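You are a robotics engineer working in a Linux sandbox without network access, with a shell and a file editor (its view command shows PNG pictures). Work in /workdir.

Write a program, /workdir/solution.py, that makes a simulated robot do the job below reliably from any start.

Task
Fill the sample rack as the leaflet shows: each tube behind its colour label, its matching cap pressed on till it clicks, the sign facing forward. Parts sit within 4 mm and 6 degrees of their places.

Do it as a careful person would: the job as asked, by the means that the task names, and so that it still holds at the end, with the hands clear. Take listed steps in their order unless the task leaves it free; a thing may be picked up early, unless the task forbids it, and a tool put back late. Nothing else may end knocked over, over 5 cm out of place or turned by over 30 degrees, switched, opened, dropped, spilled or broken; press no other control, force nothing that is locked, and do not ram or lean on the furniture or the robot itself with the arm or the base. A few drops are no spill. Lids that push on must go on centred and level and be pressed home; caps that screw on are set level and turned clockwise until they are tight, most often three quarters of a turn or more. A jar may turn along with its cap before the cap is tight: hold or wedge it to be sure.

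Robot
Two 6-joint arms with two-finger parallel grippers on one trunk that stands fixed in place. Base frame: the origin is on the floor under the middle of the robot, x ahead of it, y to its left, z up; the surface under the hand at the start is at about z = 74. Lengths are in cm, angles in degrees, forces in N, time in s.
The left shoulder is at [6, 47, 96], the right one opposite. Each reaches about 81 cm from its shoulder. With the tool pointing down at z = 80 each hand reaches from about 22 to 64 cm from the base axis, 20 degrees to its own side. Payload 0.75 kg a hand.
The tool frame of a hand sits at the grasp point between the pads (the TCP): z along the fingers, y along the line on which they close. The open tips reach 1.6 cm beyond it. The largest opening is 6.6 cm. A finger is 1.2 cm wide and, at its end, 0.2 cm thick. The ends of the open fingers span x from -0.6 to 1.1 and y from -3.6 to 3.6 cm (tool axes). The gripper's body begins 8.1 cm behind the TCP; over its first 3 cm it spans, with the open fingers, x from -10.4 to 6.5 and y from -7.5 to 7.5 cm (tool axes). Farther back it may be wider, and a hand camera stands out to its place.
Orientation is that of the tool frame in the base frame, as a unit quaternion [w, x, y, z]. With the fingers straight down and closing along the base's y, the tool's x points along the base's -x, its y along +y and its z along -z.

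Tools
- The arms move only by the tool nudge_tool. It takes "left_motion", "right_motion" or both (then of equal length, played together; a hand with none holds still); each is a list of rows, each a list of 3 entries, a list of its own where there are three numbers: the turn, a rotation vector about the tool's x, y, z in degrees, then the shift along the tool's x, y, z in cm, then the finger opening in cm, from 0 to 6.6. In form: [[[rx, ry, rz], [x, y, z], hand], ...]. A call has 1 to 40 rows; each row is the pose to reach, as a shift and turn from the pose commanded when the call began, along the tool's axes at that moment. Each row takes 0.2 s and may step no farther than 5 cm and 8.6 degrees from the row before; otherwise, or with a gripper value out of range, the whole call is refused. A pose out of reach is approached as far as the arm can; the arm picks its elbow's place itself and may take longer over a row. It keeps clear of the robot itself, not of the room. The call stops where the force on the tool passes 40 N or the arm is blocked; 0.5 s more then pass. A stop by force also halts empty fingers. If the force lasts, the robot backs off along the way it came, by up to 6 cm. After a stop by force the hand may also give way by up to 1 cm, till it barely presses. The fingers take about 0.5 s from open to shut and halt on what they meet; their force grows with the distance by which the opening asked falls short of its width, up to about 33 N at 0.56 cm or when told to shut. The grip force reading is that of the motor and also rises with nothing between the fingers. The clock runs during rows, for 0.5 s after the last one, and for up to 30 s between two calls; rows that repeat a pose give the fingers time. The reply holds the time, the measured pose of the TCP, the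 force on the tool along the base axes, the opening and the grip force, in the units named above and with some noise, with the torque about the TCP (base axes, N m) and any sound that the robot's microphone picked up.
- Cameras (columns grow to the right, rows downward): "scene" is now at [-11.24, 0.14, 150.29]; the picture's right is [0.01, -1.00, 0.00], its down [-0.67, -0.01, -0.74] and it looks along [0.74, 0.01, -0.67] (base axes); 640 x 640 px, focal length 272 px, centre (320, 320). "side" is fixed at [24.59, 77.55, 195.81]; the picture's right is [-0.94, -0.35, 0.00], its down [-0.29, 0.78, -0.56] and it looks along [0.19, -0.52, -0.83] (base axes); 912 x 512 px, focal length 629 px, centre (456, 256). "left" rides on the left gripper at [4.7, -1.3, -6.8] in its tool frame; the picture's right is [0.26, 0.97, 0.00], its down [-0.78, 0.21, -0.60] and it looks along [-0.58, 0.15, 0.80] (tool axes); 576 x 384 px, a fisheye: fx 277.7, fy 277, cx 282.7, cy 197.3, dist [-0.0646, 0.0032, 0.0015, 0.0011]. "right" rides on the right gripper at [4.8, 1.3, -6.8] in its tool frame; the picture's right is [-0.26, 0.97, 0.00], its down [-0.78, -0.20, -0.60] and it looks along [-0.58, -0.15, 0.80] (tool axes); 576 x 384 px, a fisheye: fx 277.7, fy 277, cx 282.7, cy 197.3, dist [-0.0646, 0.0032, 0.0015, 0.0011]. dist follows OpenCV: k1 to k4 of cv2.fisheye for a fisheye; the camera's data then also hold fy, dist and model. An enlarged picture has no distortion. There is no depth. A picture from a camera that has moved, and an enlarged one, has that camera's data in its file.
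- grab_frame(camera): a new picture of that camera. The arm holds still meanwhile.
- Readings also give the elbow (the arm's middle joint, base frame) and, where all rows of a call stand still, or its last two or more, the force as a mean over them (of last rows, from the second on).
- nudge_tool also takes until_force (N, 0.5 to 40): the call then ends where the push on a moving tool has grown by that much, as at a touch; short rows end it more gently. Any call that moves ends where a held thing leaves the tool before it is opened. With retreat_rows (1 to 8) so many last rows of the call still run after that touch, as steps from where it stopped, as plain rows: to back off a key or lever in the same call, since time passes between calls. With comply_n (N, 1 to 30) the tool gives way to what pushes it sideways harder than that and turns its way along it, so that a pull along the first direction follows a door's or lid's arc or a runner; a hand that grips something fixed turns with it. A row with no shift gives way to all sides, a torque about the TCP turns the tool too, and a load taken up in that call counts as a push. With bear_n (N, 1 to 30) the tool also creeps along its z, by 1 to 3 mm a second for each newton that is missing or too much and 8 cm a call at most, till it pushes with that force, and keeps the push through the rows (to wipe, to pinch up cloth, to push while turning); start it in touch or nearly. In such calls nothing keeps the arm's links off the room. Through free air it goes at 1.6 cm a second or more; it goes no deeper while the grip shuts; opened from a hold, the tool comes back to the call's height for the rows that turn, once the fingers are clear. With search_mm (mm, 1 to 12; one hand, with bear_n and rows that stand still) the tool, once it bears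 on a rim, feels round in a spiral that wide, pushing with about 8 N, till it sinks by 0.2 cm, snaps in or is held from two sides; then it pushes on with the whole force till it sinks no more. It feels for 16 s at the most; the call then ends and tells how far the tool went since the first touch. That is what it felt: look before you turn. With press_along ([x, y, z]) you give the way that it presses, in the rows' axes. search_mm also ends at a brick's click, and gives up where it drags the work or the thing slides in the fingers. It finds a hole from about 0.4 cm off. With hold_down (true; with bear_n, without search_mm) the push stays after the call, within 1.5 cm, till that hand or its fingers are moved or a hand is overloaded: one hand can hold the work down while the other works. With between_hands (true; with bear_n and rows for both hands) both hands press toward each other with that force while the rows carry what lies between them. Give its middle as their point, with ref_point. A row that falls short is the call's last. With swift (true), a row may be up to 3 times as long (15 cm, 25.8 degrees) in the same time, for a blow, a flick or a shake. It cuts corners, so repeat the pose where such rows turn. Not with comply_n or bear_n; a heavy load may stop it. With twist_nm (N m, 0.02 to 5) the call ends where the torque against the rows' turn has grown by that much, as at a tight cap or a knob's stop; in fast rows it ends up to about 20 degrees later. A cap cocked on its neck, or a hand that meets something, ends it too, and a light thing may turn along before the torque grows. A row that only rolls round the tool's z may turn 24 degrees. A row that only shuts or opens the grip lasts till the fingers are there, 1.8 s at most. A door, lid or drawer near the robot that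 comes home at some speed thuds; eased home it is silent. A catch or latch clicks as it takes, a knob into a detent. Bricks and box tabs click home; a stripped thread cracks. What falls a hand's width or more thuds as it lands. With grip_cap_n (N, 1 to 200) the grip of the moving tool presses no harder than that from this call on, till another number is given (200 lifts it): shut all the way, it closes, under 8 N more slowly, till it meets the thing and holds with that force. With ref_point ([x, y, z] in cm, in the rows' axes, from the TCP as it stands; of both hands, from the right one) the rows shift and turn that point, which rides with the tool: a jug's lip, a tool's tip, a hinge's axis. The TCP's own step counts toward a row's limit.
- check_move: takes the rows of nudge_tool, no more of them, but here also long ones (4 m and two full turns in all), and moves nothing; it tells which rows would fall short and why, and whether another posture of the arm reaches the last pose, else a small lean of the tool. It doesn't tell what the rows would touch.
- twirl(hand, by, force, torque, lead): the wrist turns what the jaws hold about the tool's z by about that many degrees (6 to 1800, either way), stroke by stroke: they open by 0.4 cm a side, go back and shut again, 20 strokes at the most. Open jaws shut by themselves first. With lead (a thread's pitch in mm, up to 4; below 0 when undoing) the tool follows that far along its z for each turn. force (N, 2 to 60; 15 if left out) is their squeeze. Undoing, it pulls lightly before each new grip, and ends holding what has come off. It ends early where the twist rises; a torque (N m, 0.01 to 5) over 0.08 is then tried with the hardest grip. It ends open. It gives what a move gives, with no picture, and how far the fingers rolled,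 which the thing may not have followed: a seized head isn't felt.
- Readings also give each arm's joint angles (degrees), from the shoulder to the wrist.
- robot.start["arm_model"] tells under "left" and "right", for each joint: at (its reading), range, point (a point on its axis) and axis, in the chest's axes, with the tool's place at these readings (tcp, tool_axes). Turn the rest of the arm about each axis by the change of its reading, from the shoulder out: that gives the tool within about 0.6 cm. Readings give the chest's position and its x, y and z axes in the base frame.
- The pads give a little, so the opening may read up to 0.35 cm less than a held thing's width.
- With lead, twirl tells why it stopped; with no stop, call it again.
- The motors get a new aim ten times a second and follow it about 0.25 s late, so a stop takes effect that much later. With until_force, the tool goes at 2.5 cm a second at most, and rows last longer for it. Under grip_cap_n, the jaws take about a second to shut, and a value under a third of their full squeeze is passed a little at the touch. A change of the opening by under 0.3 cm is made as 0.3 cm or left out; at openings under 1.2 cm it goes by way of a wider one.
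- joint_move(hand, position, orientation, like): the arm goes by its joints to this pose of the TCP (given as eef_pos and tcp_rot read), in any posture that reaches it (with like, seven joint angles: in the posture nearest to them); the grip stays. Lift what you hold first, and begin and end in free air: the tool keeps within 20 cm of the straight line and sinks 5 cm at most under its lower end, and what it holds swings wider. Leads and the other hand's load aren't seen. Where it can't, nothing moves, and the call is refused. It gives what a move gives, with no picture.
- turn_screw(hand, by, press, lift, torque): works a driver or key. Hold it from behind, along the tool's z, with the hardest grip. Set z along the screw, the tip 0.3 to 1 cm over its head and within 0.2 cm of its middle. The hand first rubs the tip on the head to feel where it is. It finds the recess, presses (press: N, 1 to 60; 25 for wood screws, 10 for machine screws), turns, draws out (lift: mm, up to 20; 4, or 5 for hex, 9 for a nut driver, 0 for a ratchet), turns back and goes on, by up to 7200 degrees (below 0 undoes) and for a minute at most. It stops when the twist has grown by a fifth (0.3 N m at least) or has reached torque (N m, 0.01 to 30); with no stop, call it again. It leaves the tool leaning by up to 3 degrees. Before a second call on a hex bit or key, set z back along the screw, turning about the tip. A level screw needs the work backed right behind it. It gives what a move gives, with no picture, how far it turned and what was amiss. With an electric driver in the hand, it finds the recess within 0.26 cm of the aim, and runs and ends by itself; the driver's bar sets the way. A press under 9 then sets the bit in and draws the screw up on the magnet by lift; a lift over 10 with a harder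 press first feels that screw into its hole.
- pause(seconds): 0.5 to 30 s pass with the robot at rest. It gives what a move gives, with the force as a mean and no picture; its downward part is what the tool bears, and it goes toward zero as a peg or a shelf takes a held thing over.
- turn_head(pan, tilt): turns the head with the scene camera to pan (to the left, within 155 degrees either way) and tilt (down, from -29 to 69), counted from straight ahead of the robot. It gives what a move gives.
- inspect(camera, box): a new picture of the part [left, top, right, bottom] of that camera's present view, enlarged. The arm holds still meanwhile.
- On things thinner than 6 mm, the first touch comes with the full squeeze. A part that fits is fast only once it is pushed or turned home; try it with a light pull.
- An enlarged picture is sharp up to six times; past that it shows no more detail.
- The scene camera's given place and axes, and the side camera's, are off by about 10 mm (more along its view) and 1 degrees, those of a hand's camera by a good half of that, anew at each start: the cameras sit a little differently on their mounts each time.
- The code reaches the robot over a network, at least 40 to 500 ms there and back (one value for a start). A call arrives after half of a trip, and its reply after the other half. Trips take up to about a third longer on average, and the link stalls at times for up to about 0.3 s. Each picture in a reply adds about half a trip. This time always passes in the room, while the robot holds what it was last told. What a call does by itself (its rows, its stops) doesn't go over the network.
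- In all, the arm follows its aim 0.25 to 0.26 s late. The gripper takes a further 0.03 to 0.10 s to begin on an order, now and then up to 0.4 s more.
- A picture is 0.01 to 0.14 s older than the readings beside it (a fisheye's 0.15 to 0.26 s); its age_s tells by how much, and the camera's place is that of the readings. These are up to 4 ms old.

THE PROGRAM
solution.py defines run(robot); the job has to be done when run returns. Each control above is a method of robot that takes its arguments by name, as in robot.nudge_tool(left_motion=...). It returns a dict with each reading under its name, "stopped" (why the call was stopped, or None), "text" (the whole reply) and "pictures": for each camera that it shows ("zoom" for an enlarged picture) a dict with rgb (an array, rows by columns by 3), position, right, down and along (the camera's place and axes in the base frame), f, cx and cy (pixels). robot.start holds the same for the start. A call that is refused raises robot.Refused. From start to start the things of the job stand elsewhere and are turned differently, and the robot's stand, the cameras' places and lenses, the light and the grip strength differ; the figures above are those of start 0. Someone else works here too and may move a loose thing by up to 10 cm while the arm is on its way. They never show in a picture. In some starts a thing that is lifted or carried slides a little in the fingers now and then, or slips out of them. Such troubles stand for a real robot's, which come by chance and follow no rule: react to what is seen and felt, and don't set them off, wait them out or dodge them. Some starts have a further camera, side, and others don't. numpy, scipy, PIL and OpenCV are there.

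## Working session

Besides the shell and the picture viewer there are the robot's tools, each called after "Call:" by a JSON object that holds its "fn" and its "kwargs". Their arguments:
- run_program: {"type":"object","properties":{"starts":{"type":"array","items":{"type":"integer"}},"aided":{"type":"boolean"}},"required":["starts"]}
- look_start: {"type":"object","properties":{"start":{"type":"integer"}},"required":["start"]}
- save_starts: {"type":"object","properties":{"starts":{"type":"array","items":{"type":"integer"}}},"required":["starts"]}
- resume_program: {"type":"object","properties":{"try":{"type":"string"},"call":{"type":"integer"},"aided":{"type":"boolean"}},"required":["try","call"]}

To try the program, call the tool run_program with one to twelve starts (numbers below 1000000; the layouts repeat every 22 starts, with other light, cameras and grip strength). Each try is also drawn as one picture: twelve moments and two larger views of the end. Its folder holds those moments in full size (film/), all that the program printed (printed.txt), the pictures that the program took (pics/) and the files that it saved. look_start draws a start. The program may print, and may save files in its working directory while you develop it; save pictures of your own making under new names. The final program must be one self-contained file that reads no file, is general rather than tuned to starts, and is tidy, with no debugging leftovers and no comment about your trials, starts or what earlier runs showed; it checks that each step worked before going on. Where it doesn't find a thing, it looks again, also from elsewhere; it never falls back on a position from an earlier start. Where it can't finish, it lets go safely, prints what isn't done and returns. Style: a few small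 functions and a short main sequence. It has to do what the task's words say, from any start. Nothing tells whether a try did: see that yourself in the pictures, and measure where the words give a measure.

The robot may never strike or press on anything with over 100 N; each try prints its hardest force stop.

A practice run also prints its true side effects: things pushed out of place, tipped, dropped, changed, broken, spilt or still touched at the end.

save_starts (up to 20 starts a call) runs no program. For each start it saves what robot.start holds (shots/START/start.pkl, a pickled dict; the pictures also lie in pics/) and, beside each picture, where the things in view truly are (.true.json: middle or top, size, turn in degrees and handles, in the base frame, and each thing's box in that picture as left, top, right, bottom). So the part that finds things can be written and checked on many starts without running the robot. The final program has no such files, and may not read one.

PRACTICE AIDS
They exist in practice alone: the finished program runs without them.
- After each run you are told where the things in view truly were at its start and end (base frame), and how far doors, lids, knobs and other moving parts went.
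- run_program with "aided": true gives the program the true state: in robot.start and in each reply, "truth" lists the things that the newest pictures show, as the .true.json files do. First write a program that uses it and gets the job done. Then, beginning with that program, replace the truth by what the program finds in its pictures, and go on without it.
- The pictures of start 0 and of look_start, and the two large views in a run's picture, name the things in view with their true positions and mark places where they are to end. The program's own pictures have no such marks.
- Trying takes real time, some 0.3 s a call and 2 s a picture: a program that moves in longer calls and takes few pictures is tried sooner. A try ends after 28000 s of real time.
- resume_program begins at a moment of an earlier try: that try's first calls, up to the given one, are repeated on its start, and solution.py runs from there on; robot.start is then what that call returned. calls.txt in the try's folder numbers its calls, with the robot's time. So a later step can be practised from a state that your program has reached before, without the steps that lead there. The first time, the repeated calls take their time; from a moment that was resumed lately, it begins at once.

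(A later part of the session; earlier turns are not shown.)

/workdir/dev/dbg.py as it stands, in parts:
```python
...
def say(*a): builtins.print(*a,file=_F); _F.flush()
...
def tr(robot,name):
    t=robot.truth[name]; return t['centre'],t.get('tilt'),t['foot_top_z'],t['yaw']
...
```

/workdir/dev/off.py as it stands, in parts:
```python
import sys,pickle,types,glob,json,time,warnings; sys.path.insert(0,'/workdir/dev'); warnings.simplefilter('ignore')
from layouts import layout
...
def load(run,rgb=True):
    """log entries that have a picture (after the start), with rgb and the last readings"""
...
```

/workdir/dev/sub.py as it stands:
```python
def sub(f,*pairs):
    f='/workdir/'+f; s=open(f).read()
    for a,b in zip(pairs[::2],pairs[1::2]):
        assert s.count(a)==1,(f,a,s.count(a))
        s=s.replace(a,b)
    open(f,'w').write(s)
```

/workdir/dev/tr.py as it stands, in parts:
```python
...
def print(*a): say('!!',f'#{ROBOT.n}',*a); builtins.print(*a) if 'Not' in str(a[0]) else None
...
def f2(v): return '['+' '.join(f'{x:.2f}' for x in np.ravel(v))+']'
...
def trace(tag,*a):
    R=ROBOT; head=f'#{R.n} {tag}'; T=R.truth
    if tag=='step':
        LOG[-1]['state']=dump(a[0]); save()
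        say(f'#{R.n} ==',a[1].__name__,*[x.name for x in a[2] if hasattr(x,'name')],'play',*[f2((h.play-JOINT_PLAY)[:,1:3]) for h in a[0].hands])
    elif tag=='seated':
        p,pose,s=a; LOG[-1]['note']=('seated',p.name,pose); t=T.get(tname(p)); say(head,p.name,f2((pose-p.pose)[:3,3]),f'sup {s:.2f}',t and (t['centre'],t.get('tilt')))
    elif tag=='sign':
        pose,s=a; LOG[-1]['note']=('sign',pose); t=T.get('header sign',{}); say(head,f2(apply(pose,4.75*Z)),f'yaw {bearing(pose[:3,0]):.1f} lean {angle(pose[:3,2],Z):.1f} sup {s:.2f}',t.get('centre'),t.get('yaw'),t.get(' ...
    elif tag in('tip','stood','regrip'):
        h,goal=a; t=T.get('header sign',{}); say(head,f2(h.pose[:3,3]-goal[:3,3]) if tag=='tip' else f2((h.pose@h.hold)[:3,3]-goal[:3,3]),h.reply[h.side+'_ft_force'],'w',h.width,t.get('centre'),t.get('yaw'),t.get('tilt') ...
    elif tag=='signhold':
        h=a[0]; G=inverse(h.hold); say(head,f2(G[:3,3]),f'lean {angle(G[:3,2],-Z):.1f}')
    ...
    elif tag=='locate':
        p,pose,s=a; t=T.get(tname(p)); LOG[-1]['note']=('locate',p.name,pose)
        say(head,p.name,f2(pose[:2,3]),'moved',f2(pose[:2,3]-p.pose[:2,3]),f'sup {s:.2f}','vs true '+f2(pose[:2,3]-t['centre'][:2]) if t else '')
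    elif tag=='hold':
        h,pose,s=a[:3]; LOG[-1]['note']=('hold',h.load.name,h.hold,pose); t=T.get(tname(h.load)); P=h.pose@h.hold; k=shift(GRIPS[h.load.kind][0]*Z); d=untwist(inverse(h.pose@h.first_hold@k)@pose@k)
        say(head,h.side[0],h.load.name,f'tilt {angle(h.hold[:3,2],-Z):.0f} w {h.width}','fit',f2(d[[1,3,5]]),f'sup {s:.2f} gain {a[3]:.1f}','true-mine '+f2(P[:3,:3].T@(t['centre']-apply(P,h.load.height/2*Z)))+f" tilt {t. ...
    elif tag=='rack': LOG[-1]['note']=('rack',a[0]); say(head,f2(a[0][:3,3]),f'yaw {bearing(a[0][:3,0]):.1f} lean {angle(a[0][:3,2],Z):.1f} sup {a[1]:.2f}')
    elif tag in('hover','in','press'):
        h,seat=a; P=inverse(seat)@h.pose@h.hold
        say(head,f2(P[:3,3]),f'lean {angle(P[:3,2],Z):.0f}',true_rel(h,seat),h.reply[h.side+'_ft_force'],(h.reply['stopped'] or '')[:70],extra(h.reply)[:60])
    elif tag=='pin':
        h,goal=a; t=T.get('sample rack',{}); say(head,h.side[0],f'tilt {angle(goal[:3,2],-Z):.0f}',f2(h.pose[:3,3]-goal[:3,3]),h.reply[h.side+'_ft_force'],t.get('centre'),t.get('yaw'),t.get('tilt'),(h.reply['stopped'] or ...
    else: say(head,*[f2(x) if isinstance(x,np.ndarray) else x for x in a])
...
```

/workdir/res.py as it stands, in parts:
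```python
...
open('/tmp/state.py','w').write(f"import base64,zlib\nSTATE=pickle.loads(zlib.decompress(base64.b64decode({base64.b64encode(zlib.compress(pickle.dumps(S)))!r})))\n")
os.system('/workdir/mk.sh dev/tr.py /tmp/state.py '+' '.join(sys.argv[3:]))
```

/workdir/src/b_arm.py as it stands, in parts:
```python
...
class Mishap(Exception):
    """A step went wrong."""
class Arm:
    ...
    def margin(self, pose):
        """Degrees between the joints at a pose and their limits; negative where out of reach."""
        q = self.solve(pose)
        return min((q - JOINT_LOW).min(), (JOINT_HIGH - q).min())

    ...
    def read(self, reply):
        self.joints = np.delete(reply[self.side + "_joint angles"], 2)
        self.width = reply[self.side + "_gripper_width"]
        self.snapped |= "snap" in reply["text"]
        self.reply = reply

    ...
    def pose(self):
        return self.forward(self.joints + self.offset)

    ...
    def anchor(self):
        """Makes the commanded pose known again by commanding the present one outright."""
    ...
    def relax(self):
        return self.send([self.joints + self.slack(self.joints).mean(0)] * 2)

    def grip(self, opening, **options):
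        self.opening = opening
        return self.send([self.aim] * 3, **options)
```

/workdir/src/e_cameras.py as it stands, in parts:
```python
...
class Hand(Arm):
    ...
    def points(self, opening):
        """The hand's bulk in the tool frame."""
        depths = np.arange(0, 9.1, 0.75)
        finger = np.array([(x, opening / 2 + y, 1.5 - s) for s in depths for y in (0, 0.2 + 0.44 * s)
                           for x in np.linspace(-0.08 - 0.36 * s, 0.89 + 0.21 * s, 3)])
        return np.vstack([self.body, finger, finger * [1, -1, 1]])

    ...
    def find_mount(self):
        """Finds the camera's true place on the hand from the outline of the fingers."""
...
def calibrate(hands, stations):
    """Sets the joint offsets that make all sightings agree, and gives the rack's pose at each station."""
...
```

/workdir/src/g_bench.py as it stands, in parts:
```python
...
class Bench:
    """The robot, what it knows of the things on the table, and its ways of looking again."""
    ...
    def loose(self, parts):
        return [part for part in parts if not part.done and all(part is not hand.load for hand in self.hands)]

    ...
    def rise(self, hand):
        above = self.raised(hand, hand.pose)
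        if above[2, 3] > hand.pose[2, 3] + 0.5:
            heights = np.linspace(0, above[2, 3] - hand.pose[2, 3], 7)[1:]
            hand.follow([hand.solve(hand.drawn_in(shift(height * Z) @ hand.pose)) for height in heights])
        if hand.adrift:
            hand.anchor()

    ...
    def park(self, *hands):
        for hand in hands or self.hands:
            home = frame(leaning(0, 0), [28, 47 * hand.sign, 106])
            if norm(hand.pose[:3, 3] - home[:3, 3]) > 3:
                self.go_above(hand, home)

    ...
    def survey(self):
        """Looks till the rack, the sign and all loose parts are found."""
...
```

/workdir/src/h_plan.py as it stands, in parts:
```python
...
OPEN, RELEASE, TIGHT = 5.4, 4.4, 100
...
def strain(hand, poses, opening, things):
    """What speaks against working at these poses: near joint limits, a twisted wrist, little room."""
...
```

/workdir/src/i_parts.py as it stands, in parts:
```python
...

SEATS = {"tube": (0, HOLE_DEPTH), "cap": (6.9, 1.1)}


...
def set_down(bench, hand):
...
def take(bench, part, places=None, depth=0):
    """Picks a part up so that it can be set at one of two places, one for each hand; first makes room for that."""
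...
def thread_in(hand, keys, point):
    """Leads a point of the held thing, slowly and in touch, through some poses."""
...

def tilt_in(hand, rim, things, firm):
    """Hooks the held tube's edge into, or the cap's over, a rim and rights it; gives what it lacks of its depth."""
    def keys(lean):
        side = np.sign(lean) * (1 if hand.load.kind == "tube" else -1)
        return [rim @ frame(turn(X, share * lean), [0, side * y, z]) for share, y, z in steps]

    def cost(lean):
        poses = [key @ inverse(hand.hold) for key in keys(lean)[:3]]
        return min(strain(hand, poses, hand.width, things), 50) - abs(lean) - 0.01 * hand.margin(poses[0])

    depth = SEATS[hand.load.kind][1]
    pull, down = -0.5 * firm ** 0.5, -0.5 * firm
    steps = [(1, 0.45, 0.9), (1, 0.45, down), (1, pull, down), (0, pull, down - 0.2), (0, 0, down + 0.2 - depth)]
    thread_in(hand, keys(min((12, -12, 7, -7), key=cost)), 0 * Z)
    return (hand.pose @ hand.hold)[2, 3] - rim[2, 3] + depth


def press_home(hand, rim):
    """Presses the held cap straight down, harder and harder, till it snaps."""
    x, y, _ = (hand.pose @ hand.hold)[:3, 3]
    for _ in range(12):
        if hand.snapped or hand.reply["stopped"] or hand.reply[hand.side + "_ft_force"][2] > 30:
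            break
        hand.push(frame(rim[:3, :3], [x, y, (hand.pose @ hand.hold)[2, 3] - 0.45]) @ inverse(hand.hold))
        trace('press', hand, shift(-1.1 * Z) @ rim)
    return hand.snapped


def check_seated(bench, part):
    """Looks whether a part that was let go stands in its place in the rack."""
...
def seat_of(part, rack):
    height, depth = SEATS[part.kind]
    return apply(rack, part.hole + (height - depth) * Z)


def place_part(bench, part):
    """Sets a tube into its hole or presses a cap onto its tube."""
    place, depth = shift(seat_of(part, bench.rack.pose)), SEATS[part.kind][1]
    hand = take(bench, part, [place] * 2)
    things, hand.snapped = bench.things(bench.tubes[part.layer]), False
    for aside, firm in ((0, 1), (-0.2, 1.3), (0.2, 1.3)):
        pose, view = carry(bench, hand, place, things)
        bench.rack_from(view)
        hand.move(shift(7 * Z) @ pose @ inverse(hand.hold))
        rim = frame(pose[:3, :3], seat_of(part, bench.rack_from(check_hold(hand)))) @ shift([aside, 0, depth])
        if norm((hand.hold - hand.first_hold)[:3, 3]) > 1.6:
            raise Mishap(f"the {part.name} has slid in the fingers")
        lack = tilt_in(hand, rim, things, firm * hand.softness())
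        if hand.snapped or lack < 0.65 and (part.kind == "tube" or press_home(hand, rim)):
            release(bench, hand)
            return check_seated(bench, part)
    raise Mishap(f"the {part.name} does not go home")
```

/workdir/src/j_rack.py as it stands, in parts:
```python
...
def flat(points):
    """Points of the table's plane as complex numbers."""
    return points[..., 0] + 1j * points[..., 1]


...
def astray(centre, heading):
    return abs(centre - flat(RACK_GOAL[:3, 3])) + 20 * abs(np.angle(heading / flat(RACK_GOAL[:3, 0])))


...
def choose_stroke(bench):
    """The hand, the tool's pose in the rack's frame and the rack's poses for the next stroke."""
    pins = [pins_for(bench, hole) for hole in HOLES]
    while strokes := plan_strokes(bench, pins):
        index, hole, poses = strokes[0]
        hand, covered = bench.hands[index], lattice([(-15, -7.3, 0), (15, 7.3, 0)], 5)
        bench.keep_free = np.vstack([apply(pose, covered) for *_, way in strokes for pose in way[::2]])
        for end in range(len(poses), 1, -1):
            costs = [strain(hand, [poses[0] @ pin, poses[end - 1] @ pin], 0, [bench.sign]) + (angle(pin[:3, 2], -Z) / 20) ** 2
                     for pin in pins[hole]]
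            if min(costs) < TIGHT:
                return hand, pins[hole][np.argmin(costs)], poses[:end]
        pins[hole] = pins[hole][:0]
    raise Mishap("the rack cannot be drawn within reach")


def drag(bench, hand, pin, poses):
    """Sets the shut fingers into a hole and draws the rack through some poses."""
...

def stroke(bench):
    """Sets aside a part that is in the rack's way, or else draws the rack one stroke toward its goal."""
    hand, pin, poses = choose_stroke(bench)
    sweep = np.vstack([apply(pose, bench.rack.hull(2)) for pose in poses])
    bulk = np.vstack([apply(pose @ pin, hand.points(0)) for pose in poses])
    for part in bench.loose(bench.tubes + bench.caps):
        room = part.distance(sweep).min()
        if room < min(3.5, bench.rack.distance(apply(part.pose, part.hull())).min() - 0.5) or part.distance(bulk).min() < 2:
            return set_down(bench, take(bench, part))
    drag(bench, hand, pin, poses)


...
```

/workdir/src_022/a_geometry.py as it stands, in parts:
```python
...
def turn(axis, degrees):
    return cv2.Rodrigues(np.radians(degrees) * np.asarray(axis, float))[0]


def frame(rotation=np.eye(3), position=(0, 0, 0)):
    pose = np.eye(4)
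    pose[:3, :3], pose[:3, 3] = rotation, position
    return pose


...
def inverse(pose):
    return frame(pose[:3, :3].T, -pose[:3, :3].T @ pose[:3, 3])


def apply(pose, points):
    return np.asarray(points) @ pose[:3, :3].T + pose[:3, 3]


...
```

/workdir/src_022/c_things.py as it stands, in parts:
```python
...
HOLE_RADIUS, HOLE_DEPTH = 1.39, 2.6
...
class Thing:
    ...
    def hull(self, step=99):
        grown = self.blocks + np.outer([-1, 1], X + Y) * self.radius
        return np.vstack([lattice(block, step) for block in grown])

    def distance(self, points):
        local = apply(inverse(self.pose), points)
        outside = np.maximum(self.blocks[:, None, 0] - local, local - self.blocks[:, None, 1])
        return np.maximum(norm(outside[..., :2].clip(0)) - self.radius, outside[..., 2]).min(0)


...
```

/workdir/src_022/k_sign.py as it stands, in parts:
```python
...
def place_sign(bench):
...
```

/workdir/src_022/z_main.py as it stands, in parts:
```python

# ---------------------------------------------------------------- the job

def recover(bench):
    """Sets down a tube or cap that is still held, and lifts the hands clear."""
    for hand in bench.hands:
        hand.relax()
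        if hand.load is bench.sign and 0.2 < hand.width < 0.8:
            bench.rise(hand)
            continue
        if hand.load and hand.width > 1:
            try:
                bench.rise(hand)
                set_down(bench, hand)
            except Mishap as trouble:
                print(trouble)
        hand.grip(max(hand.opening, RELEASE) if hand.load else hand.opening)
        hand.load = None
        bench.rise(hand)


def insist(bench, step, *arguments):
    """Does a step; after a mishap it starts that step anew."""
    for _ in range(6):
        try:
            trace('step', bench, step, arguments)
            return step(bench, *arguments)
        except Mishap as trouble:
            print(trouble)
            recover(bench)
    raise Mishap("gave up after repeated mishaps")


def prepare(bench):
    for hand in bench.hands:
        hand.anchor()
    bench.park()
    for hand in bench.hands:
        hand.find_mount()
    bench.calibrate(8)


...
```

```bash
cd /workdir; grep -v '^#' runs/028_start16/out.txt | cut -c1-170
```

```text
R A12 12 -0.4 OK   -1.0 [0.35 0.45 -0.04] [0.36 -0.76 -0.55] [0.33 -0.76 -0.88] [0.13 -0.13 -0.92] [37.5, -0.6] 1 [2, 6, 6, 3] 1.7
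R B20 20 -0.4 OK   -1.0 [-0.01 0.51 0.05] [0.22 -0.65 -0.41] [0.27 -0.69 -0.92] [0.11 -0.07 -0.97] [37.5, -0.6] 2 [1, 6, 6, 3] 2.0
R C20 20 -0.4 OK   -1.0 [0.11 0.48 -0.27] [0.27 -0.93 -0.40] [0.20 -0.99 -0.71] [0.17 -0.22 -0.92] [37.5, -0.6] 1 [4, 7, 7, 2] 2.2
R A12 12 0.25 OK   -0.9 [0.03 0.17 -0.26] [0.31 -0.73 -0.21] [0.28 -0.53 -0.82] [0.09 -0.23 -0.86] [37.5, -0.6] 1 [2, 7, 6, 3] 3.5
R B20 20 0.25 OK   -0.9 [-0.15 0.46 -0.30] [0.06 -0.80 -0.42] [0.17 -0.67 -0.79] [0.03 -0.17 -1.01] [37.5, -0.6] 1 [0, 6, 6, 2] 2.1
R C20 20 0.25 OK   -0.9 [0.10 0.28 -0.16] [0.17 -0.72 -0.34] [0.11 -0.74 -0.82] [0.14 -0.16 -0.99] [37.5, -0.6] 3 [3, 7, 7, 4] 2.6
R A12 -12 -0.4 MISS 0.0 [0.28 0.61 -0.08] [0.14 -0.62 0.10] [0.15 -0.45 0.05] [0.52 0.03 -0.02] [37.5, -0.6] 2 [2, 8, 7, 5] 7.5
R B20 -20 no reach
R C20 -20 -0.4 OK   -1.0 [0.12 0.58 -0.25] [0.13 -0.89 -0.38] [0.16 -0.88 -1.01] [0.23 -0.15 -1.03] [37.5, -0.6] 2 [1, 7, 6, 3] 2.1
R A12 -12 0.25 OK   -0.9 [0.15 0.37 -0.23] [0.01 -0.83 -0.45] [0.05 -0.69 -0.92] [0.26 -0.05 -1.01] [37.5, -0.6] 1 [1, 6, 5, 2] 3.4
R B20 -20 0.25 OK   -1.0 [-0.00 0.63 -0.04] [-0.05 -0.96 -0.48] [0.09 -0.79 -0.80] [0.18 -0.04 -1.01] [37.5, -0.6] 1 [0, 7, 6, 2] 2.5
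R C20 -20 0.25 OK   -1.0 [0.13 0.56 -0.31] [0.02 -0.70 -0.29] [0.04 -0.80 -0.91] [0.18 -0.09 -1.07] [37.5, -0.6] 0 [1, 7, 6, 2] 2.6
R A12 12 -0.4 OK   -0.8 [0.13 0.47 -0.08] [0.19 -1.05 -0.25] [0.25 -1.02 -0.52] [0.13 -0.08 -0.85] [37.5, -0.6] 3 [1, 7, 7, 2] 0.0
R B20 20 -0.4 OK   -1.0 [-0.05 0.50 0.08] [0.01 -0.82 -0.26] [-0.04 -0.79 -0.70] [0.13 0.02 -0.89] [37.5, -0.6] 1 [0, 6, 6, 1] 1.7
R C20 20 -0.4 OK   -0.9 [-0.07 0.65 -0.06] [-0.09 -0.82 -0.25] [-0.07 -0.86 -0.59] [0.02 0.09 -0.82] [37.5, -0.6] 7 [1, 7, 6, 1] 2.9
R A12 12 0.25 OK   -1.0 [-0.11 0.56 -0.14] [-0.29 -0.85 -0.29] [-0.26 -0.76 -0.65] [-0.09 -0.01 -0.87] [37.5, -0.6] 2 [0, 6, 6, 1] 1.4
R B20 20 0.25 OK   -1.0 [-0.15 0.67 0.04] [-0.29 -0.82 -0.11] [-0.14 -0.78 -0.69] [0.00 0.02 -0.91] [37.5, -0.6] 2 [0, 6, 5, 2] 1.6
R C20 20 0.25 OK   -1.0 [-0.19 0.61 -0.25] [-0.26 -0.82 -0.27] [-0.18 -0.79 -0.61] [-0.05 -0.01 -0.86] [37.5, -0.6] 3 [0, 6, 6, 1] 1.5
R A12 -12 -0.4 OK   -0.6 [0.19 0.36 -0.24] [0.25 -0.74 -0.43] [0.42 -0.80 -0.41] [0.12 -0.19 -0.54] [37.5, -0.6] 11 [1, 6, 6, 2] 1.3
R B20 -20 -0.4 OK   -0.9 [0.10 0.66 0.04] [0.09 -0.81 -0.30] [0.17 -0.84 -0.50] [0.27 -0.05 -0.80] [37.5, -0.6] 3 [0, 7, 6, 1] -0.2
R C20 -20 -0.4 OK   -0.5 [0.01 0.39 0.04] [0.40 -0.77 -0.27] [0.62 -0.78 -0.39] [0.27 -0.20 -0.42] [37.5, -0.6] 12 [2, 7, 7, 2] 3.8
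R A12 -12 0.25 OK   -0.3 [0.04 0.41 0.06] [0.32 -0.83 -0.07] [0.45 -0.77 -0.21] [0.11 -0.21 -0.27] [37.5, -0.6] 11 [1, 7, 7, 2] 2.2
R B20 -20 0.25 OK   -0.9 [-0.12 0.54 -0.14] [0.25 -0.71 -0.28] [0.40 -0.76 -0.52] [0.04 -0.14 -0.83] [37.5, -0.6] 0 [2, 8, 8, 4] 1.2
R C20 -20 0.25 OK   -0.4 [0.28 0.24 0.30] [0.55 -0.81 -0.10] [0.46 -0.77 -0.41] [0.21 -0.33 -0.37] [37.5, -0.6] 21 [2, 7, 7, 3] 1.7
```

```bash
cd /workdir; cat > /tmp/ed.py <<'E'
import sys; sys.path.insert(0,'/workdir/dev')
from sub import sub
s=open('/workdir/src/i_parts.py').read()
old=s[s.index('def tilt_in('):s.index('def press_home')]
sub('src/i_parts.py',old,'''def tilt_in(hand, rim, things, firm):
    """Hooks the held tube's edge into, or the cap's over, a rim and rights it; gives what it lacks of its depth."""
    def keys(lean):
        return [rim @ frame(turn(X, share * lean), [0, np.sign(lean) * y, z - firm * push]) for share, y, z, push in steps]

    def cost(lean):
        poses = [key @ inverse(hand.hold) for key in keys(lean)[:3]]
        return min(strain(hand, poses, hand.width, things), 2 * TIGHT) - abs(lean) - 0.01 * hand.margin(poses[0])

    most, steps = HOOKS[hand.load.kind]
    thread_in(hand, keys(min(most * np.array([1, -1, 0.6, -0.6]), key=cost)), 0 * Z)
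    return (hand.pose @ hand.hold)[2, 3] - rim[2, 3] + SEATS[hand.load.kind][1]


''',
'''SEATS = {"tube": (0, HOLE_DEPTH), "cap": (6.9, 1.1)}
''','''# The height of the rim over the hole, and how deep the part goes past that rim.
SEATS = {"tube": (0, HOLE_DEPTH), "cap": (6.9, 1.1)}
# The lean, and steps of: its share, the way sideways, the height over the rim, the push beyond that.
HOOKS = {"tube": (12, [(1, 0.45, 0.9, 0), (1, 0.45, 0, 0.4), (1, -0.5, 0, 0.5), (0, -0.5, -0.2, 0.5), (0, 0, -2.6, 0.5)]),
         "cap": (20, [(1, -0.55, 1.1, 0), (1, -0.55, 0.1, 0.1), (1, 1.2, 0, 0.2), (0, 1, -0.2, 0.5), (0, 0, -0.8, 0.5)])}
''',
'((0, 1), (-0.2, 1.3), (0.2, 1.3))','((-0.1, 1), (-0.3, 1.3), (0.2, 1.3))')
s=open('/workdir/src/j_rack.py').read()
sub('src/j_rack.py',
'''    """The hand, the tool's pose in the rack's frame and the rack's poses for the next stroke."""''','''    """The hand, the tool's pose in the rack's frame and the rack's poses for the next stroke, or None."""''',
'''    raise Mishap("the rack cannot be drawn within reach")
''','''    return None
''',
s[s.index('def stroke(bench)'):],'''def stroke(bench, hand, pin, poses):
    """Sets aside a part that is in the rack's way, or else draws the rack one stroke toward its goal."""
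    sweep = np.vstack([apply(pose, bench.rack.hull(2)) for pose in poses])
    bulk = np.vstack([apply(pose @ pin, hand.points(0)) for pose in poses])
    for part in bench.loose(bench.tubes + bench.caps):
        room = part.distance(sweep).min()
        if room < min(3.5, bench.rack.distance(apply(part.pose, part.hull())).min() - 0.5) or part.distance(bulk).min() < 2:
            return set_down(bench, take(bench, part))
    drag(bench, hand, pin, poses)


def bring_rack(bench, within):
    """Looks over the table, and draws the rack toward its goal till it is near enough or can go no nearer."""
    for _ in range(40):
        bench.survey()
        trace('survey', bench)
        choice = astray(flat(bench.rack.pose[:3, 3]), flat(bench.rack.pose[:3, 0])) > within and choose_stroke(bench)
        if not choice:
            return
        stroke(bench, *choice)
''')
open('/workdir/src/z_main.py','w').write('''

# ---------------------------------------------------------------- the job

def recover(bench):
    """Sets down a tube or cap that is still held, and lifts the hands clear."""
    for hand in bench.hands:
        hand.relax()
        if hand.load is bench.sign and 0.2 < hand.width < 0.8:
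            bench.rise(hand)
            continue
        if hand.load and hand.width > 1:
            bench.rise(hand)
            set_down(bench, hand)
        hand.grip(max(hand.opening, RELEASE) if hand.load else hand.opening)
        hand.load = None
        bench.rise(hand)


def insist(bench, step, *arguments):
    """Does a step; after a mishap it starts that step anew."""
    for attempt in range(8):
        try:
            if attempt:
                recover(bench)
            trace('step', bench, step, arguments)
            return step(bench, *arguments)
        except (Mishap, bench.robot.Refused) as trouble:
            print(trouble)
    raise Mishap("gave up after repeated mishaps")


def prepare(bench):
    for hand in bench.hands:
        hand.anchor()
    bench.park()
    for hand in bench.hands:
        hand.find_mount()
    bench.calibrate(8)


def add_part(bench, part):
    bring_rack(bench, 5)
    place_part(bench, part)


def add_sign(bench):
    bench.survey()
    place_sign(bench)


def fill_rack(bench):
    """The leaflet's order: the back row's tubes, their caps, the front row's tubes, their caps, the sign."""
    for part in sorted(bench.tubes + bench.caps, key=lambda part: (-part.hole[1], part.kind == "cap", part.hole[0])):
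        if not part.done:
            insist(bench, add_part, part)
    if not bench.sign.done:
        insist(bench, add_sign)
    bench.survey()
    for cap in bench.caps:
        check_seated(bench, cap)


def run(robot):
    bench = Bench(robot)
    try:
        insist(bench, prepare)
        insist(bench, bring_rack, 3)
        insist(bench, Bench.calibrate, 6)
        insist(bench, Bench.read_labels)
        fill_rack(bench)
    except Mishap as trouble:
        print("Not finished:", trouble)
''')
sub('dev/tr.py',"        h,seat=a; P=inverse(seat)@h.pose@h.hold\n        say(head,f2(P[:3,3])","        h,seat=a; seat=frame(seat[:3,:3],[*seat[:2,3],seat_of(h.load,BENCH.rack.pose)[2]]); P=inverse(seat)@h.pose@h.hold\n        say(head,f2(P[:3,3])",
"    if tag=='step':\n","    if tag=='step':\n        global BENCH; BENCH=a[0]\n")
E
python /tmp/ed.py; ./mk.sh dev/tr.py; cat > rep.sh <<'E'
#!/bin/sh
# short report of a batch
for d in /workdir/runs/$1_start*; do echo "== $(basename $d) in: $(grep -c ' in ' $d/out.txt) last: $(tail -1 $d/out.txt | cut -c1-60)"; grep '^!!\|Error' $d/out.txt | cut -c1-110 | head -${2:-8}; done
E
chmod +x rep.sh
```

```text
(no output)
```

Call:
{"fn": "run_program", "kwargs": {"starts": [23,24,25,26,28,30,31,32], "aided": true}}

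```text
start 23: the program ran to its end; ended at 1441 s after 868 calls; force stops 0; side effects: none; picture: runs/029_start23/film.png
truly, at the start (base frame, cm): sample rack middle [62.4, 6.0, 79.9], turned 6.0 degrees; black button tube middle [58.9, 35.0, 78.8], turned -91.0 degrees; red button tube middle [53.6, -18.2, 78.8], turned 65.0 degrees; blue button tube middle [51.4, 26.6, 78.8], turned -124.0 degrees; yellow button tube middle [63.4, -24.9, 78.8], turned -62.0 degrees; green button tube middle [61.0, 28.4, 78.8], turned -84.0 degrees; pink button tube middle [59.6, -39.1, 78.8], turned -111.0 degrees; orange button tube middle [52.9, 20.9, 78.8], turned -63.0 degrees; purple button tube middle [52.2, -31.5, 78.8], turned -112.0 degrees; header sign middle [68.6, 32.2, 79.2], turned -79.0 degrees; black tube cap middle [35.9, -23.9, 75.0], turned 125.0 degrees; red tube cap middle [51.3, 33.6, 75.0], turned -43.0 degrees; blue tube cap middle [37.6, -40.9, 75.0], turned 122.0 degrees; yellow tube cap middle [34.5, 12.2, 75.0], turned -77.0 degrees; green tube cap middle [32.8, -10.3, 75.0], turned 106.0 degrees; pink tube cap middle [43.6, 23.8, 75.0], turned -61.0 degrees
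truly, at the end (base frame, cm): sample rack middle [36.2, -0.5, 79.9], turned -94.0 degrees; black button tube middle [32.4, 11.1, 79.8], turned -86.0 degrees; red button tube middle [31.9, 4.6, 79.8], turned 31.0 degrees; blue button tube middle [31.6, -1.8, 79.8], turned -107.0 degrees; yellow button tube middle [31.1, -8.4, 79.8], turned -60.0 degrees; green button tube middle [38.6, 7.5, 83.0], turned -59.0 degrees; pink button tube middle [38.1, 1.0, 83.0], turned -105.0 degrees; orange button tube middle [37.8, -5.5, 83.0], turned -3.0 degrees; purple button tube middle [37.4, -12.0, 83.0], turned -104.0 degrees; header sign middle [42.5, -0.9, 88.7], turned -94.0 degrees; black tube cap middle [32.4, 11.1, 84.4], turned 55.0 degrees; red tube cap middle [31.9, 4.6, 84.4], turned -61.0 degrees; blue tube cap middle [31.6, -1.9, 84.4], turned 111.0 degrees; yellow tube cap middle [31.1, -8.4, 84.4], turned -166.0 degrees; green tube cap middle [38.6, 7.5, 87.6], turned 76.0 degrees; pink tube cap middle [38.1, 1.0, 87.6], turned 89.0 degrees

start 24: the program ran to its end; ended at 1441 s after 834 calls; force stops 0; side effects: none; picture: runs/029_start24/film.png
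truly, at the start (base frame, cm): sample rack middle [58.0, 10.1, 79.9], turned -95.0 degrees; black button tube middle [52.2, 49.6, 78.8], turned -55.0 degrees; red button tube middle [41.4, -2.2, 78.8], turned -120.0 degrees; blue button tube middle [52.1, 38.1, 78.8], turned -64.0 degrees; yellow button tube middle [63.0, -13.3, 78.8], turned -127.0 degrees; green button tube middle [51.8, 44.1, 78.8], turned -81.0 degrees; pink button tube middle [58.8, -35.9, 78.8], turned -54.0 degrees; orange button tube middle [51.9, 32.5, 78.8], turned -82.0 degrees; purple button tube middle [54.5, -9.3, 78.8], turned -103.0 degrees; header sign middle [63.1, 41.5, 79.2], turned -60.0 degrees; black tube cap middle [52.7, -16.6, 75.0], turned 122.0 degrees; red tube cap middle [39.1, 44.8, 75.0], turned -167.0 degrees; blue tube cap middle [40.0, -34.3, 75.0], turned -139.0 degrees; yellow tube cap middle [35.2, 21.1, 75.0], turned -66.0 degrees; green tube cap middle [45.4, -9.7, 75.0], turned 57.0 degrees; pink tube cap middle [44.6, 25.0, 75.0], turned -43.0 degrees
truly, at the end (base frame, cm): sample rack middle [34.4, -1.1, 79.9], turned -93.0 degrees; black button tube middle [30.5, 10.5, 79.8], turned -60.0 degrees; red button tube middle [30.2, 3.9, 79.8], turned -174.0 degrees; blue button tube middle [29.9, -2.5, 79.8], turned -60.0 degrees; yellow button tube middle [29.5, -9.0, 79.8], turned -132.0 degrees; green button tube middle [36.8, 7.0, 83.0], turned -160.0 degrees; pink button tube middle [36.4, 0.4, 83.0], turned -40.0 degrees; orange button tube middle [36.0, -6.1, 83.0], turned -129.0 degrees; purple button tube middle [35.8, -12.6, 83.0], turned -36.0 degrees; header sign middle [40.7, -1.3, 88.7], turned -93.0 degrees; black tube cap middle [30.5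, 10.5, 84.4], turned 102.0 degrees; red tube cap middle [30.2, 3.9, 84.4], turned -176.0 degrees; blue tube cap middle [29.9, -2.5, 84.4], turned -161.0 degrees; yellow tube cap middle [29.5, -9.0, 84.4], turned -46.0 degrees; green tube cap middle [36.8, 7.0, 87.6], turned 66.0 degrees; pink tube cap middle [36.4, 0.4, 87.6], turned -44.0 degrees

start 25: the program ran to its end; ended at 1220 s after 738 calls; force stops 0; side effects: none; picture: runs/029_start25/film.png
truly, at the start (base frame, cm): sample rack middle [61.9, -9.2, 79.9], turned -99.0 degrees; black button tube middle [56.8, 30.2, 78.8], turned 147.0 degrees; red button tube middle [46.6, -24.4, 78.8], turned -110.0 degrees; blue button tube middle [61.3, 20.0, 78.8], turned -88.0 degrees; yellow button tube middle [54.5, -31.4, 78.8], turned -88.0 degrees; green button tube middle [53.4, 23.6, 78.8], turned -55.0 degrees; pink button tube middle [52.6, -47.3, 78.8], turned -88.0 degrees; orange button tube middle [62.1, 11.6, 78.8], turned -85.0 degrees; purple button tube middle [63.6, -39.0, 78.8], turned -94.0 degrees; header sign middle [72.8, 18.2, 79.2], turned -76.0 degrees; black tube cap middle [51.6, -40.4, 75.0], turned 111.0 degrees; red tube cap middle [35.4, 12.9, 75.0], turned 21.0 degrees; blue tube cap middle [37.2, -45.8, 75.0], turned -147.0 degrees; yellow tube cap middle [39.2, -0.6, 75.0], turned -73.0 degrees; green tube cap middle [43.9, -32.0, 75.0], turned 60.0 degrees; pink tube cap middle [44.4, 20.4, 75.0], turned -41.0 degrees
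truly, at the end (base frame, cm): sample rack middle [35.4, -1.3, 79.9], turned -88.0 degrees; black button tube middle [30.5, 10.0, 79.8], turned 153.0 degrees; red button tube middle [30.8, 3.4, 79.8], turned -112.0 degrees; blue button tube middle [31.0, -3.0, 79.8], turned -71.0 degrees; yellow button tube middle [31.1, -9.6, 79.8], turned -78.0 degrees; green button tube middle [37.0, 6.9, 83.0], turned -71.0 degrees; pink button tube middle [37.2, 0.4, 83.0], turned -77.0 degrees; orange button tube middle [37.4, -6.2, 83.0], turned -45.0 degrees; purple button tube middle [37.7, -12.6, 83.0], turned -76.0 degrees; header sign middle [41.7, -0.9, 88.7], turned -88.0 degrees; black tube cap middle [30.5, 10.0, 84.4], turned 101.0 degrees; red tube cap middle [30.8, 3.4, 84.4], turned 63.0 degrees; blue tube cap middle [31.0, -3.0, 84.4], turned -136.0 degrees; yellow tube cap middle [31.1, -9.6, 84.4], turned 60.0 degrees; green tube cap middle [37.0, 6.9, 87.6], turned 48.0 degrees; pink tube cap middle [37.2, 0.4, 87.6], turned -2.0 degrees

start 26: the program ran to its end; ended at 1666 s after 983 calls; force stops 0; side effects: none; picture: runs/029_start26/film.png
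truly, at the start (base frame, cm): sample rack middle [62.2, 14.3, 79.9], turned 2.0 degrees; black button tube middle [60.5, 42.1, 78.8], turned -57.0 degrees; red button tube middle [63.4, -14.9, 78.8], turned -90.0 degrees; blue button tube middle [43.3, 23.7, 78.8], turned -71.0 degrees; yellow button tube middle [59.3, -28.9, 78.8], turned 52.0 degrees; green button tube middle [59.8, 36.7, 78.8], turned -110.0 degrees; pink button tube middle [58.5, -17.9, 78.8], turned -97.0 degrees; orange button tube middle [41.2, 17.0, 78.8], turned -67.0 degrees; purple button tube middle [42.4, -4.9, 78.8], turned -125.0 degrees; header sign middle [73.4, 34.5, 79.2], turned -122.0 degrees; black tube cap middle [58.0, -12.5, 75.0], turned 75.0 degrees; red tube cap middle [39.2, 30.1, 75.0], turned -3.0 degrees; blue tube cap middle [34.8, -20.2, 75.0], turned 54.0 degrees; yellow tube cap middle [48.9, 26.1, 75.0], turned -120.0 degrees; green tube cap middle [32.1, -0.9, 75.0], turned 60.0 degrees; pink tube cap middle [50.7, 34.7, 75.0], turned -88.0 degrees
truly, at the end (base frame, cm): sample rack middle [37.2, -2.5, 79.9], turned -93.0 degrees; black button tube middle [33.3, 9.1, 79.8], turned -64.0 degrees; red button tube middle [32.9, 2.5, 79.8], turned -103.0 degrees; blue button tube middle [32.7, -3.8, 79.8], turned -58.0 degrees; yellow button tube middle [32.3, -10.5, 79.8], turned 53.0 degrees; green button tube middle [39.5, 5.5, 83.0], turned -169.0 degrees; pink button tube middle [39.1, -1.0, 83.0], turned -104.0 degrees; orange button tube middle [38.9, -7.5, 83.0], turned 154.0 degrees; purple button tube middle [38.6, -14.0, 83.0], turned -149.0 degrees; header sign middle [43.5, -2.7, 88.7], turned -93.0 degrees; black tube cap middle [33.3,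 9.1, 84.4], turned -103.0 degrees; red tube cap middle [32.9, 2.5, 84.4], turned 17.0 degrees; blue tube cap middle [32.7, -3.8, 84.4], turned 57.0 degrees; yellow tube cap middle [32.3, -10.5, 84.4], turned 169.0 degrees; green tube cap middle [39.5, 5.5, 87.6], turned -149.0 degrees; pink tube cap middle [39.1, -1.0, 87.6], turned -99.0 degrees

start 28: the program ran to its end; ended at 1248 s after 766 calls; force stops 0; side effects: none; picture: runs/029_start28/film.png
truly, at the start (base frame, cm): sample rack middle [61.2, -11.1, 79.9], turned -74.0 degrees; black button tube middle [61.7, 27.5, 78.8], turned -119.0 degrees; red button tube middle [45.9, -20.8, 78.8], turned -110.0 degrees; blue button tube middle [61.5, 19.6, 78.8], turned -45.0 degrees; yellow button tube middle [63.1, -35.3, 78.8], turned -126.0 degrees; green button tube middle [51.2, 17.2, 78.8], turned -75.0 degrees; pink button tube middle [52.5, -43.1, 78.8], turned -96.0 degrees; orange button tube middle [53.0, 12.2, 78.8], turned -89.0 degrees; purple button tube middle [52.5, -31.1, 78.8], turned -127.0 degrees; header sign middle [69.4, 17.9, 79.2], turned -110.0 degrees; black tube cap middle [37.9, -27.6, 75.0], turned 134.0 degrees; red tube cap middle [38.6, 21.5, 75.0], turned -37.0 degrees; blue tube cap middle [36.6, -38.7, 75.0], turned -137.0 degrees; yellow tube cap middle [36.1, 7.1, 75.0], turned -66.0 degrees; green tube cap middle [45.1, -33.6, 75.0], turned 64.0 degrees; pink tube cap middle [53.1, 24.1, 75.0], turned -65.0 degrees
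truly, at the end (base frame, cm): sample rack middle [36.9, -2.5, 79.9], turned -90.0 degrees; black button tube middle [32.4, 8.9, 79.8], turned -89.0 degrees; red button tube middle [32.3, 2.4, 79.8], turned -112.0 degrees; blue button tube middle [32.4, -4.1, 79.8], turned -26.0 degrees; yellow button tube middle [32.3, -10.6, 79.8], turned -100.0 degrees; green button tube middle [38.7, 5.7, 83.0], turned -32.0 degrees; pink button tube middle [38.7, -0.8, 83.0], turned -70.0 degrees; orange button tube middle [38.7, -7.3, 83.0], turned -34.0 degrees; purple button tube middle [38.8, -13.9, 83.0], turned -121.0 degrees; header sign middle [43.1, -2.3, 88.7], turned -90.0 degrees; black tube cap middle [32.4, 8.9, 84.4], turned 93.0 degrees; red tube cap middle [32.3, 2.4, 84.4], turned -86.0 degrees; blue tube cap middle [32.4, -4.1, 84.4], turned 164.0 degrees; yellow tube cap middle [32.3, -10.6, 84.4], turned -134.0 degrees; green tube cap middle [38.7, 5.7, 87.6], turned 155.0 degrees; pink tube cap middle [38.7, -0.8, 87.6], turned -115.0 degrees

start 30: the program ran to its end; ended at 1192 s after 797 calls; force stops 0; side effects: none; picture: runs/029_start30/film.png
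truly, at the start (base frame, cm): sample rack middle [60.0, -10.4, 79.9], turned -102.0 degrees; black button tube middle [59.3, 24.6, 78.8], turned -80.0 degrees; red button tube middle [63.5, -33.9, 78.8], turned -67.0 degrees; blue button tube middle [58.8, 17.4, 78.8], turned -15.0 degrees; yellow button tube middle [52.5, -44.8, 78.8], turned 134.0 degrees; green button tube middle [52.3, 17.6, 78.8], turned -86.0 degrees; pink button tube middle [63.8, -43.0, 78.8], turned -84.0 degrees; orange button tube middle [51.1, 11.4, 78.8], turned -75.0 degrees; purple button tube middle [58.4, -37.2, 78.8], turned -59.0 degrees; header sign middle [66.7, 20.0, 79.2], turned -96.0 degrees; black tube cap middle [52.7, -30.2, 75.0], turned 109.0 degrees; red tube cap middle [51.1, 28.1, 75.0], turned 8.0 degrees; blue tube cap middle [32.3, -39.2, 75.0], turned -170.0 degrees; yellow tube cap middle [44.8, 2.1, 75.0], turned -118.0 degrees; green tube cap middle [41.5, -22.1, 75.0], turned 47.0 degrees; pink tube cap middle [35.4, 11.9, 75.0], turned -33.0 degrees
truly, at the end (base frame, cm): sample rack middle [35.9, -0.6, 79.9], turned -90.0 degrees; black button tube middle [31.5, 10.8, 79.8], turned -58.0 degrees; red button tube middle [31.4, 4.3, 79.8], turned -48.0 degrees; blue button tube middle [31.4, -2.2, 79.8], turned 11.0 degrees; yellow button tube middle [31.4, -8.7, 79.8], turned -169.0 degrees; green button tube middle [37.9, 7.6, 83.0], turned -46.0 degrees; pink button tube middle [37.8, 1.1, 83.0], turned -45.0 degrees; orange button tube middle [37.8, -5.4, 83.0], turned -40.0 degrees; purple button tube middle [37.9, -12.0, 83.0], turned -34.0 degrees; header sign middle [42.2, -0.4, 88.7], turned -90.0 degrees; black tube cap middle [31.5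, 10.8, 84.4], turned 159.0 degrees; red tube cap middle [31.4, 4.3, 84.4], turned 27.0 degrees; blue tube cap middle [31.4, -2.2, 84.4], turned 120.0 degrees; yellow tube cap middle [31.4, -8.7, 84.4], turned 101.0 degrees; green tube cap middle [37.9, 7.6, 87.6], turned -24.0 degrees; pink tube cap middle [37.8, 1.1, 87.6], turned -34.0 degrees

start 31: the program ran to its end; ended at 1417 s after 785 calls; force stops 0; side effects: none; picture: runs/029_start31/film.png
truly, at the start (base frame, cm): sample rack middle [55.4, 1.4, 79.9], turned -94.0 degrees; black button tube middle [58.3, 38.0, 78.8], turned -128.0 degrees; red button tube middle [61.9, -26.5, 78.8], turned 12.0 degrees; blue button tube middle [60.1, 21.5, 78.8], turned -57.0 degrees; yellow button tube middle [62.3, -38.5, 78.8], turned -72.0 degrees; green button tube middle [66.1, 37.1, 78.8], turned -120.0 degrees; pink button tube middle [59.0, -32.8, 78.8], turned -110.0 degrees; orange button tube middle [43.0, 7.2, 78.8], turned -100.0 degrees; purple button tube middle [56.8, -19.5, 78.8], turned -76.0 degrees; header sign middle [77.4, 23.0, 79.2], turned -127.0 degrees; black tube cap middle [56.1, -26.2, 75.0], turned 62.0 degrees; red tube cap middle [45.7, 35.5, 75.0], turned -39.0 degrees; blue tube cap middle [37.6, -33.8, 75.0], turned 80.0 degrees; yellow tube cap middle [34.0, 12.6, 75.0], turned -91.0 degrees; green tube cap middle [42.3, -10.0, 75.0], turned 47.0 degrees; pink tube cap middle [40.4, 22.3, 75.0], turned -115.0 degrees
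truly, at the end (base frame, cm): sample rack middle [35.3, -1.8, 79.9], turned -90.0 degrees; black button tube middle [30.9, 9.7, 79.8], turned -127.0 degrees; red button tube middle [30.9, 3.1, 79.8], turned 17.0 degrees; blue button tube middle [30.9, -3.3, 79.8], turned -53.0 degrees; yellow button tube middle [30.8, -9.9, 79.8], turned -50.0 degrees; green button tube middle [37.3, 6.4, 83.0], turned -146.0 degrees; pink button tube middle [37.2, 0.0, 83.0], turned -77.0 degrees; orange button tube middle [37.2, -6.6, 83.0], turned -99.0 degrees; purple button tube middle [37.3, -13.1, 83.0], turned -77.0 degrees; header sign middle [41.6, -1.6, 88.7], turned -90.0 degrees; black tube cap middle [30.9, 9.7, 84.4], turned 84.0 degrees; red tube cap middle [30.9, 3.1, 84.4], turned -39.0 degrees; blue tube cap middle [30.9, -3.3, 84.4], turned 166.0 degrees; yellow tube cap middle [30.8, -9.9, 84.4], turned -163.0 degrees; green tube cap middle [37.3, 6.4, 87.6], turned -29.0 degrees; pink tube cap middle [37.2, 0.0, 87.6], turned -130.0 degrees

start 32: the program ran to its end; ended at 1104 s after 611 calls; force stops 0; side effects: none; picture: runs/029_start32/film.png
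truly, at the start (base frame, cm): sample rack middle [60.3, 10.1, 79.9], turned -77.0 degrees; black button tube middle [58.8, 52.9, 78.8], turned -101.0 degrees; red button tube middle [43.4, -4.3, 78.8], turned -77.0 degrees; blue button tube middle [56.5, 36.6, 78.8], turned -87.0 degrees; yellow button tube middle [58.3, -27.0, 78.8], turned -57.0 degrees; green button tube middle [61.8, 45.0, 78.8], turned 106.0 degrees; pink button tube middle [55.0, -33.3, 78.8], turned -94.0 degrees; orange button tube middle [46.7, 21.2, 78.8], turned -87.0 degrees; purple button tube middle [60.8, -15.6, 78.8], turned 77.0 degrees; header sign middle [76.3, 38.8, 79.2], turned -87.0 degrees; black tube cap middle [39.2, -18.0, 75.0], turned 130.0 degrees; red tube cap middle [50.0, 48.8, 75.0], turned 25.0 degrees; blue tube cap middle [38.9, -31.4, 75.0], turned 46.0 degrees; yellow tube cap middle [43.6, 29.6, 75.0], turned -101.0 degrees; green tube cap middle [51.4, -16.8, 75.0], turned 63.0 degrees; pink tube cap middle [44.7, 37.5, 75.0], turned -29.0 degrees
truly, at the end (base frame, cm): sample rack middle [36.8, -0.4, 79.9], turned -93.0 degrees; black button tube middle [58.8, 52.9, 78.8], turned -101.0 degrees; red button tube middle [35.1, -44.3, 78.8], turned -87.0 degrees; blue button tube middle [56.5, 36.6, 78.8], turned -87.0 degrees; yellow button tube middle [58.3, -27.0, 78.8], turned -57.0 degrees; green button tube middle [39.1, 7.7, 83.0], turned 86.0 degrees; pink button tube middle [38.8, 1.2, 83.0], turned -100.0 degrees; orange button tube middle [38.4, -5.4, 83.0], turned -98.0 degrees; purple button tube middle [38.2, -11.7, 83.0], turned 76.0 degrees; header sign middle [76.3, 38.8, 79.2], turned -87.0 degrees; black tube cap middle [48.4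, -45.8, 75.0], turned 51.0 degrees; red tube cap middle [50.0, 48.8, 75.0], turned 25.0 degrees; blue tube cap middle [38.9, -31.4, 75.0], turned 46.0 degrees; yellow tube cap middle [43.6, 29.6, 75.0], turned -101.0 degrees; green tube cap middle [51.4, -16.8, 75.0], turned 63.0 degrees; pink tube cap middle [44.7, 37.5, 75.0], turned -29.0 degrees
Not finished: gave up after repeated mishaps
```

```bash
cd /workdir; ./rep.sh 029
```

```text
== 029_start23 in: 17 last: #868 seated yellow cap [0.02 -0.09 0.07] sup 0.83 ([31.1, -8
== 029_start24 in: 17 last: #834 seated yellow cap [-0.06 -0.06 0.02] sup 1.00 ([29.5, -
!! #153 the purple cap is not where it was
== 029_start25 in: 17 last: #738 seated yellow cap [-0.00 -0.06 0.05] sup 0.83 ([31.1, -
== 029_start26 in: 17 last: #983 seated yellow cap [0.05 -0.06 0.10] sup 0.91 ([32.3, -1
!! #209 the purple cap is not where it was
== 029_start28 in: 17 last: #766 seated yellow cap [-0.02 0.03 0.02] sup 0.86 ([32.3, -1
== 029_start30 in: 17 last: #797 seated yellow cap [0.02 -0.03 0.07] sup 0.86 ([31.4, -8
== 029_start31 in: 17 last: #785 seated yellow cap [0.06 -0.04 0.09] sup 0.83 ([30.8, -9
!! #386 the pink cap is not where it was
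== 029_start32 in: 5 last: !! #611 Not finished: gave up after repeated mishaps
!! #339 the purple tube is not in its place
!! #376 could not find the purple tube
!! #414 could not find the purple tube
!! #454 could not find the purple tube
!! #492 could not find the purple tube
!! #531 could not find the purple tube
!! #570 could not find the purple tube
!! #611 could not find the purple tube
```

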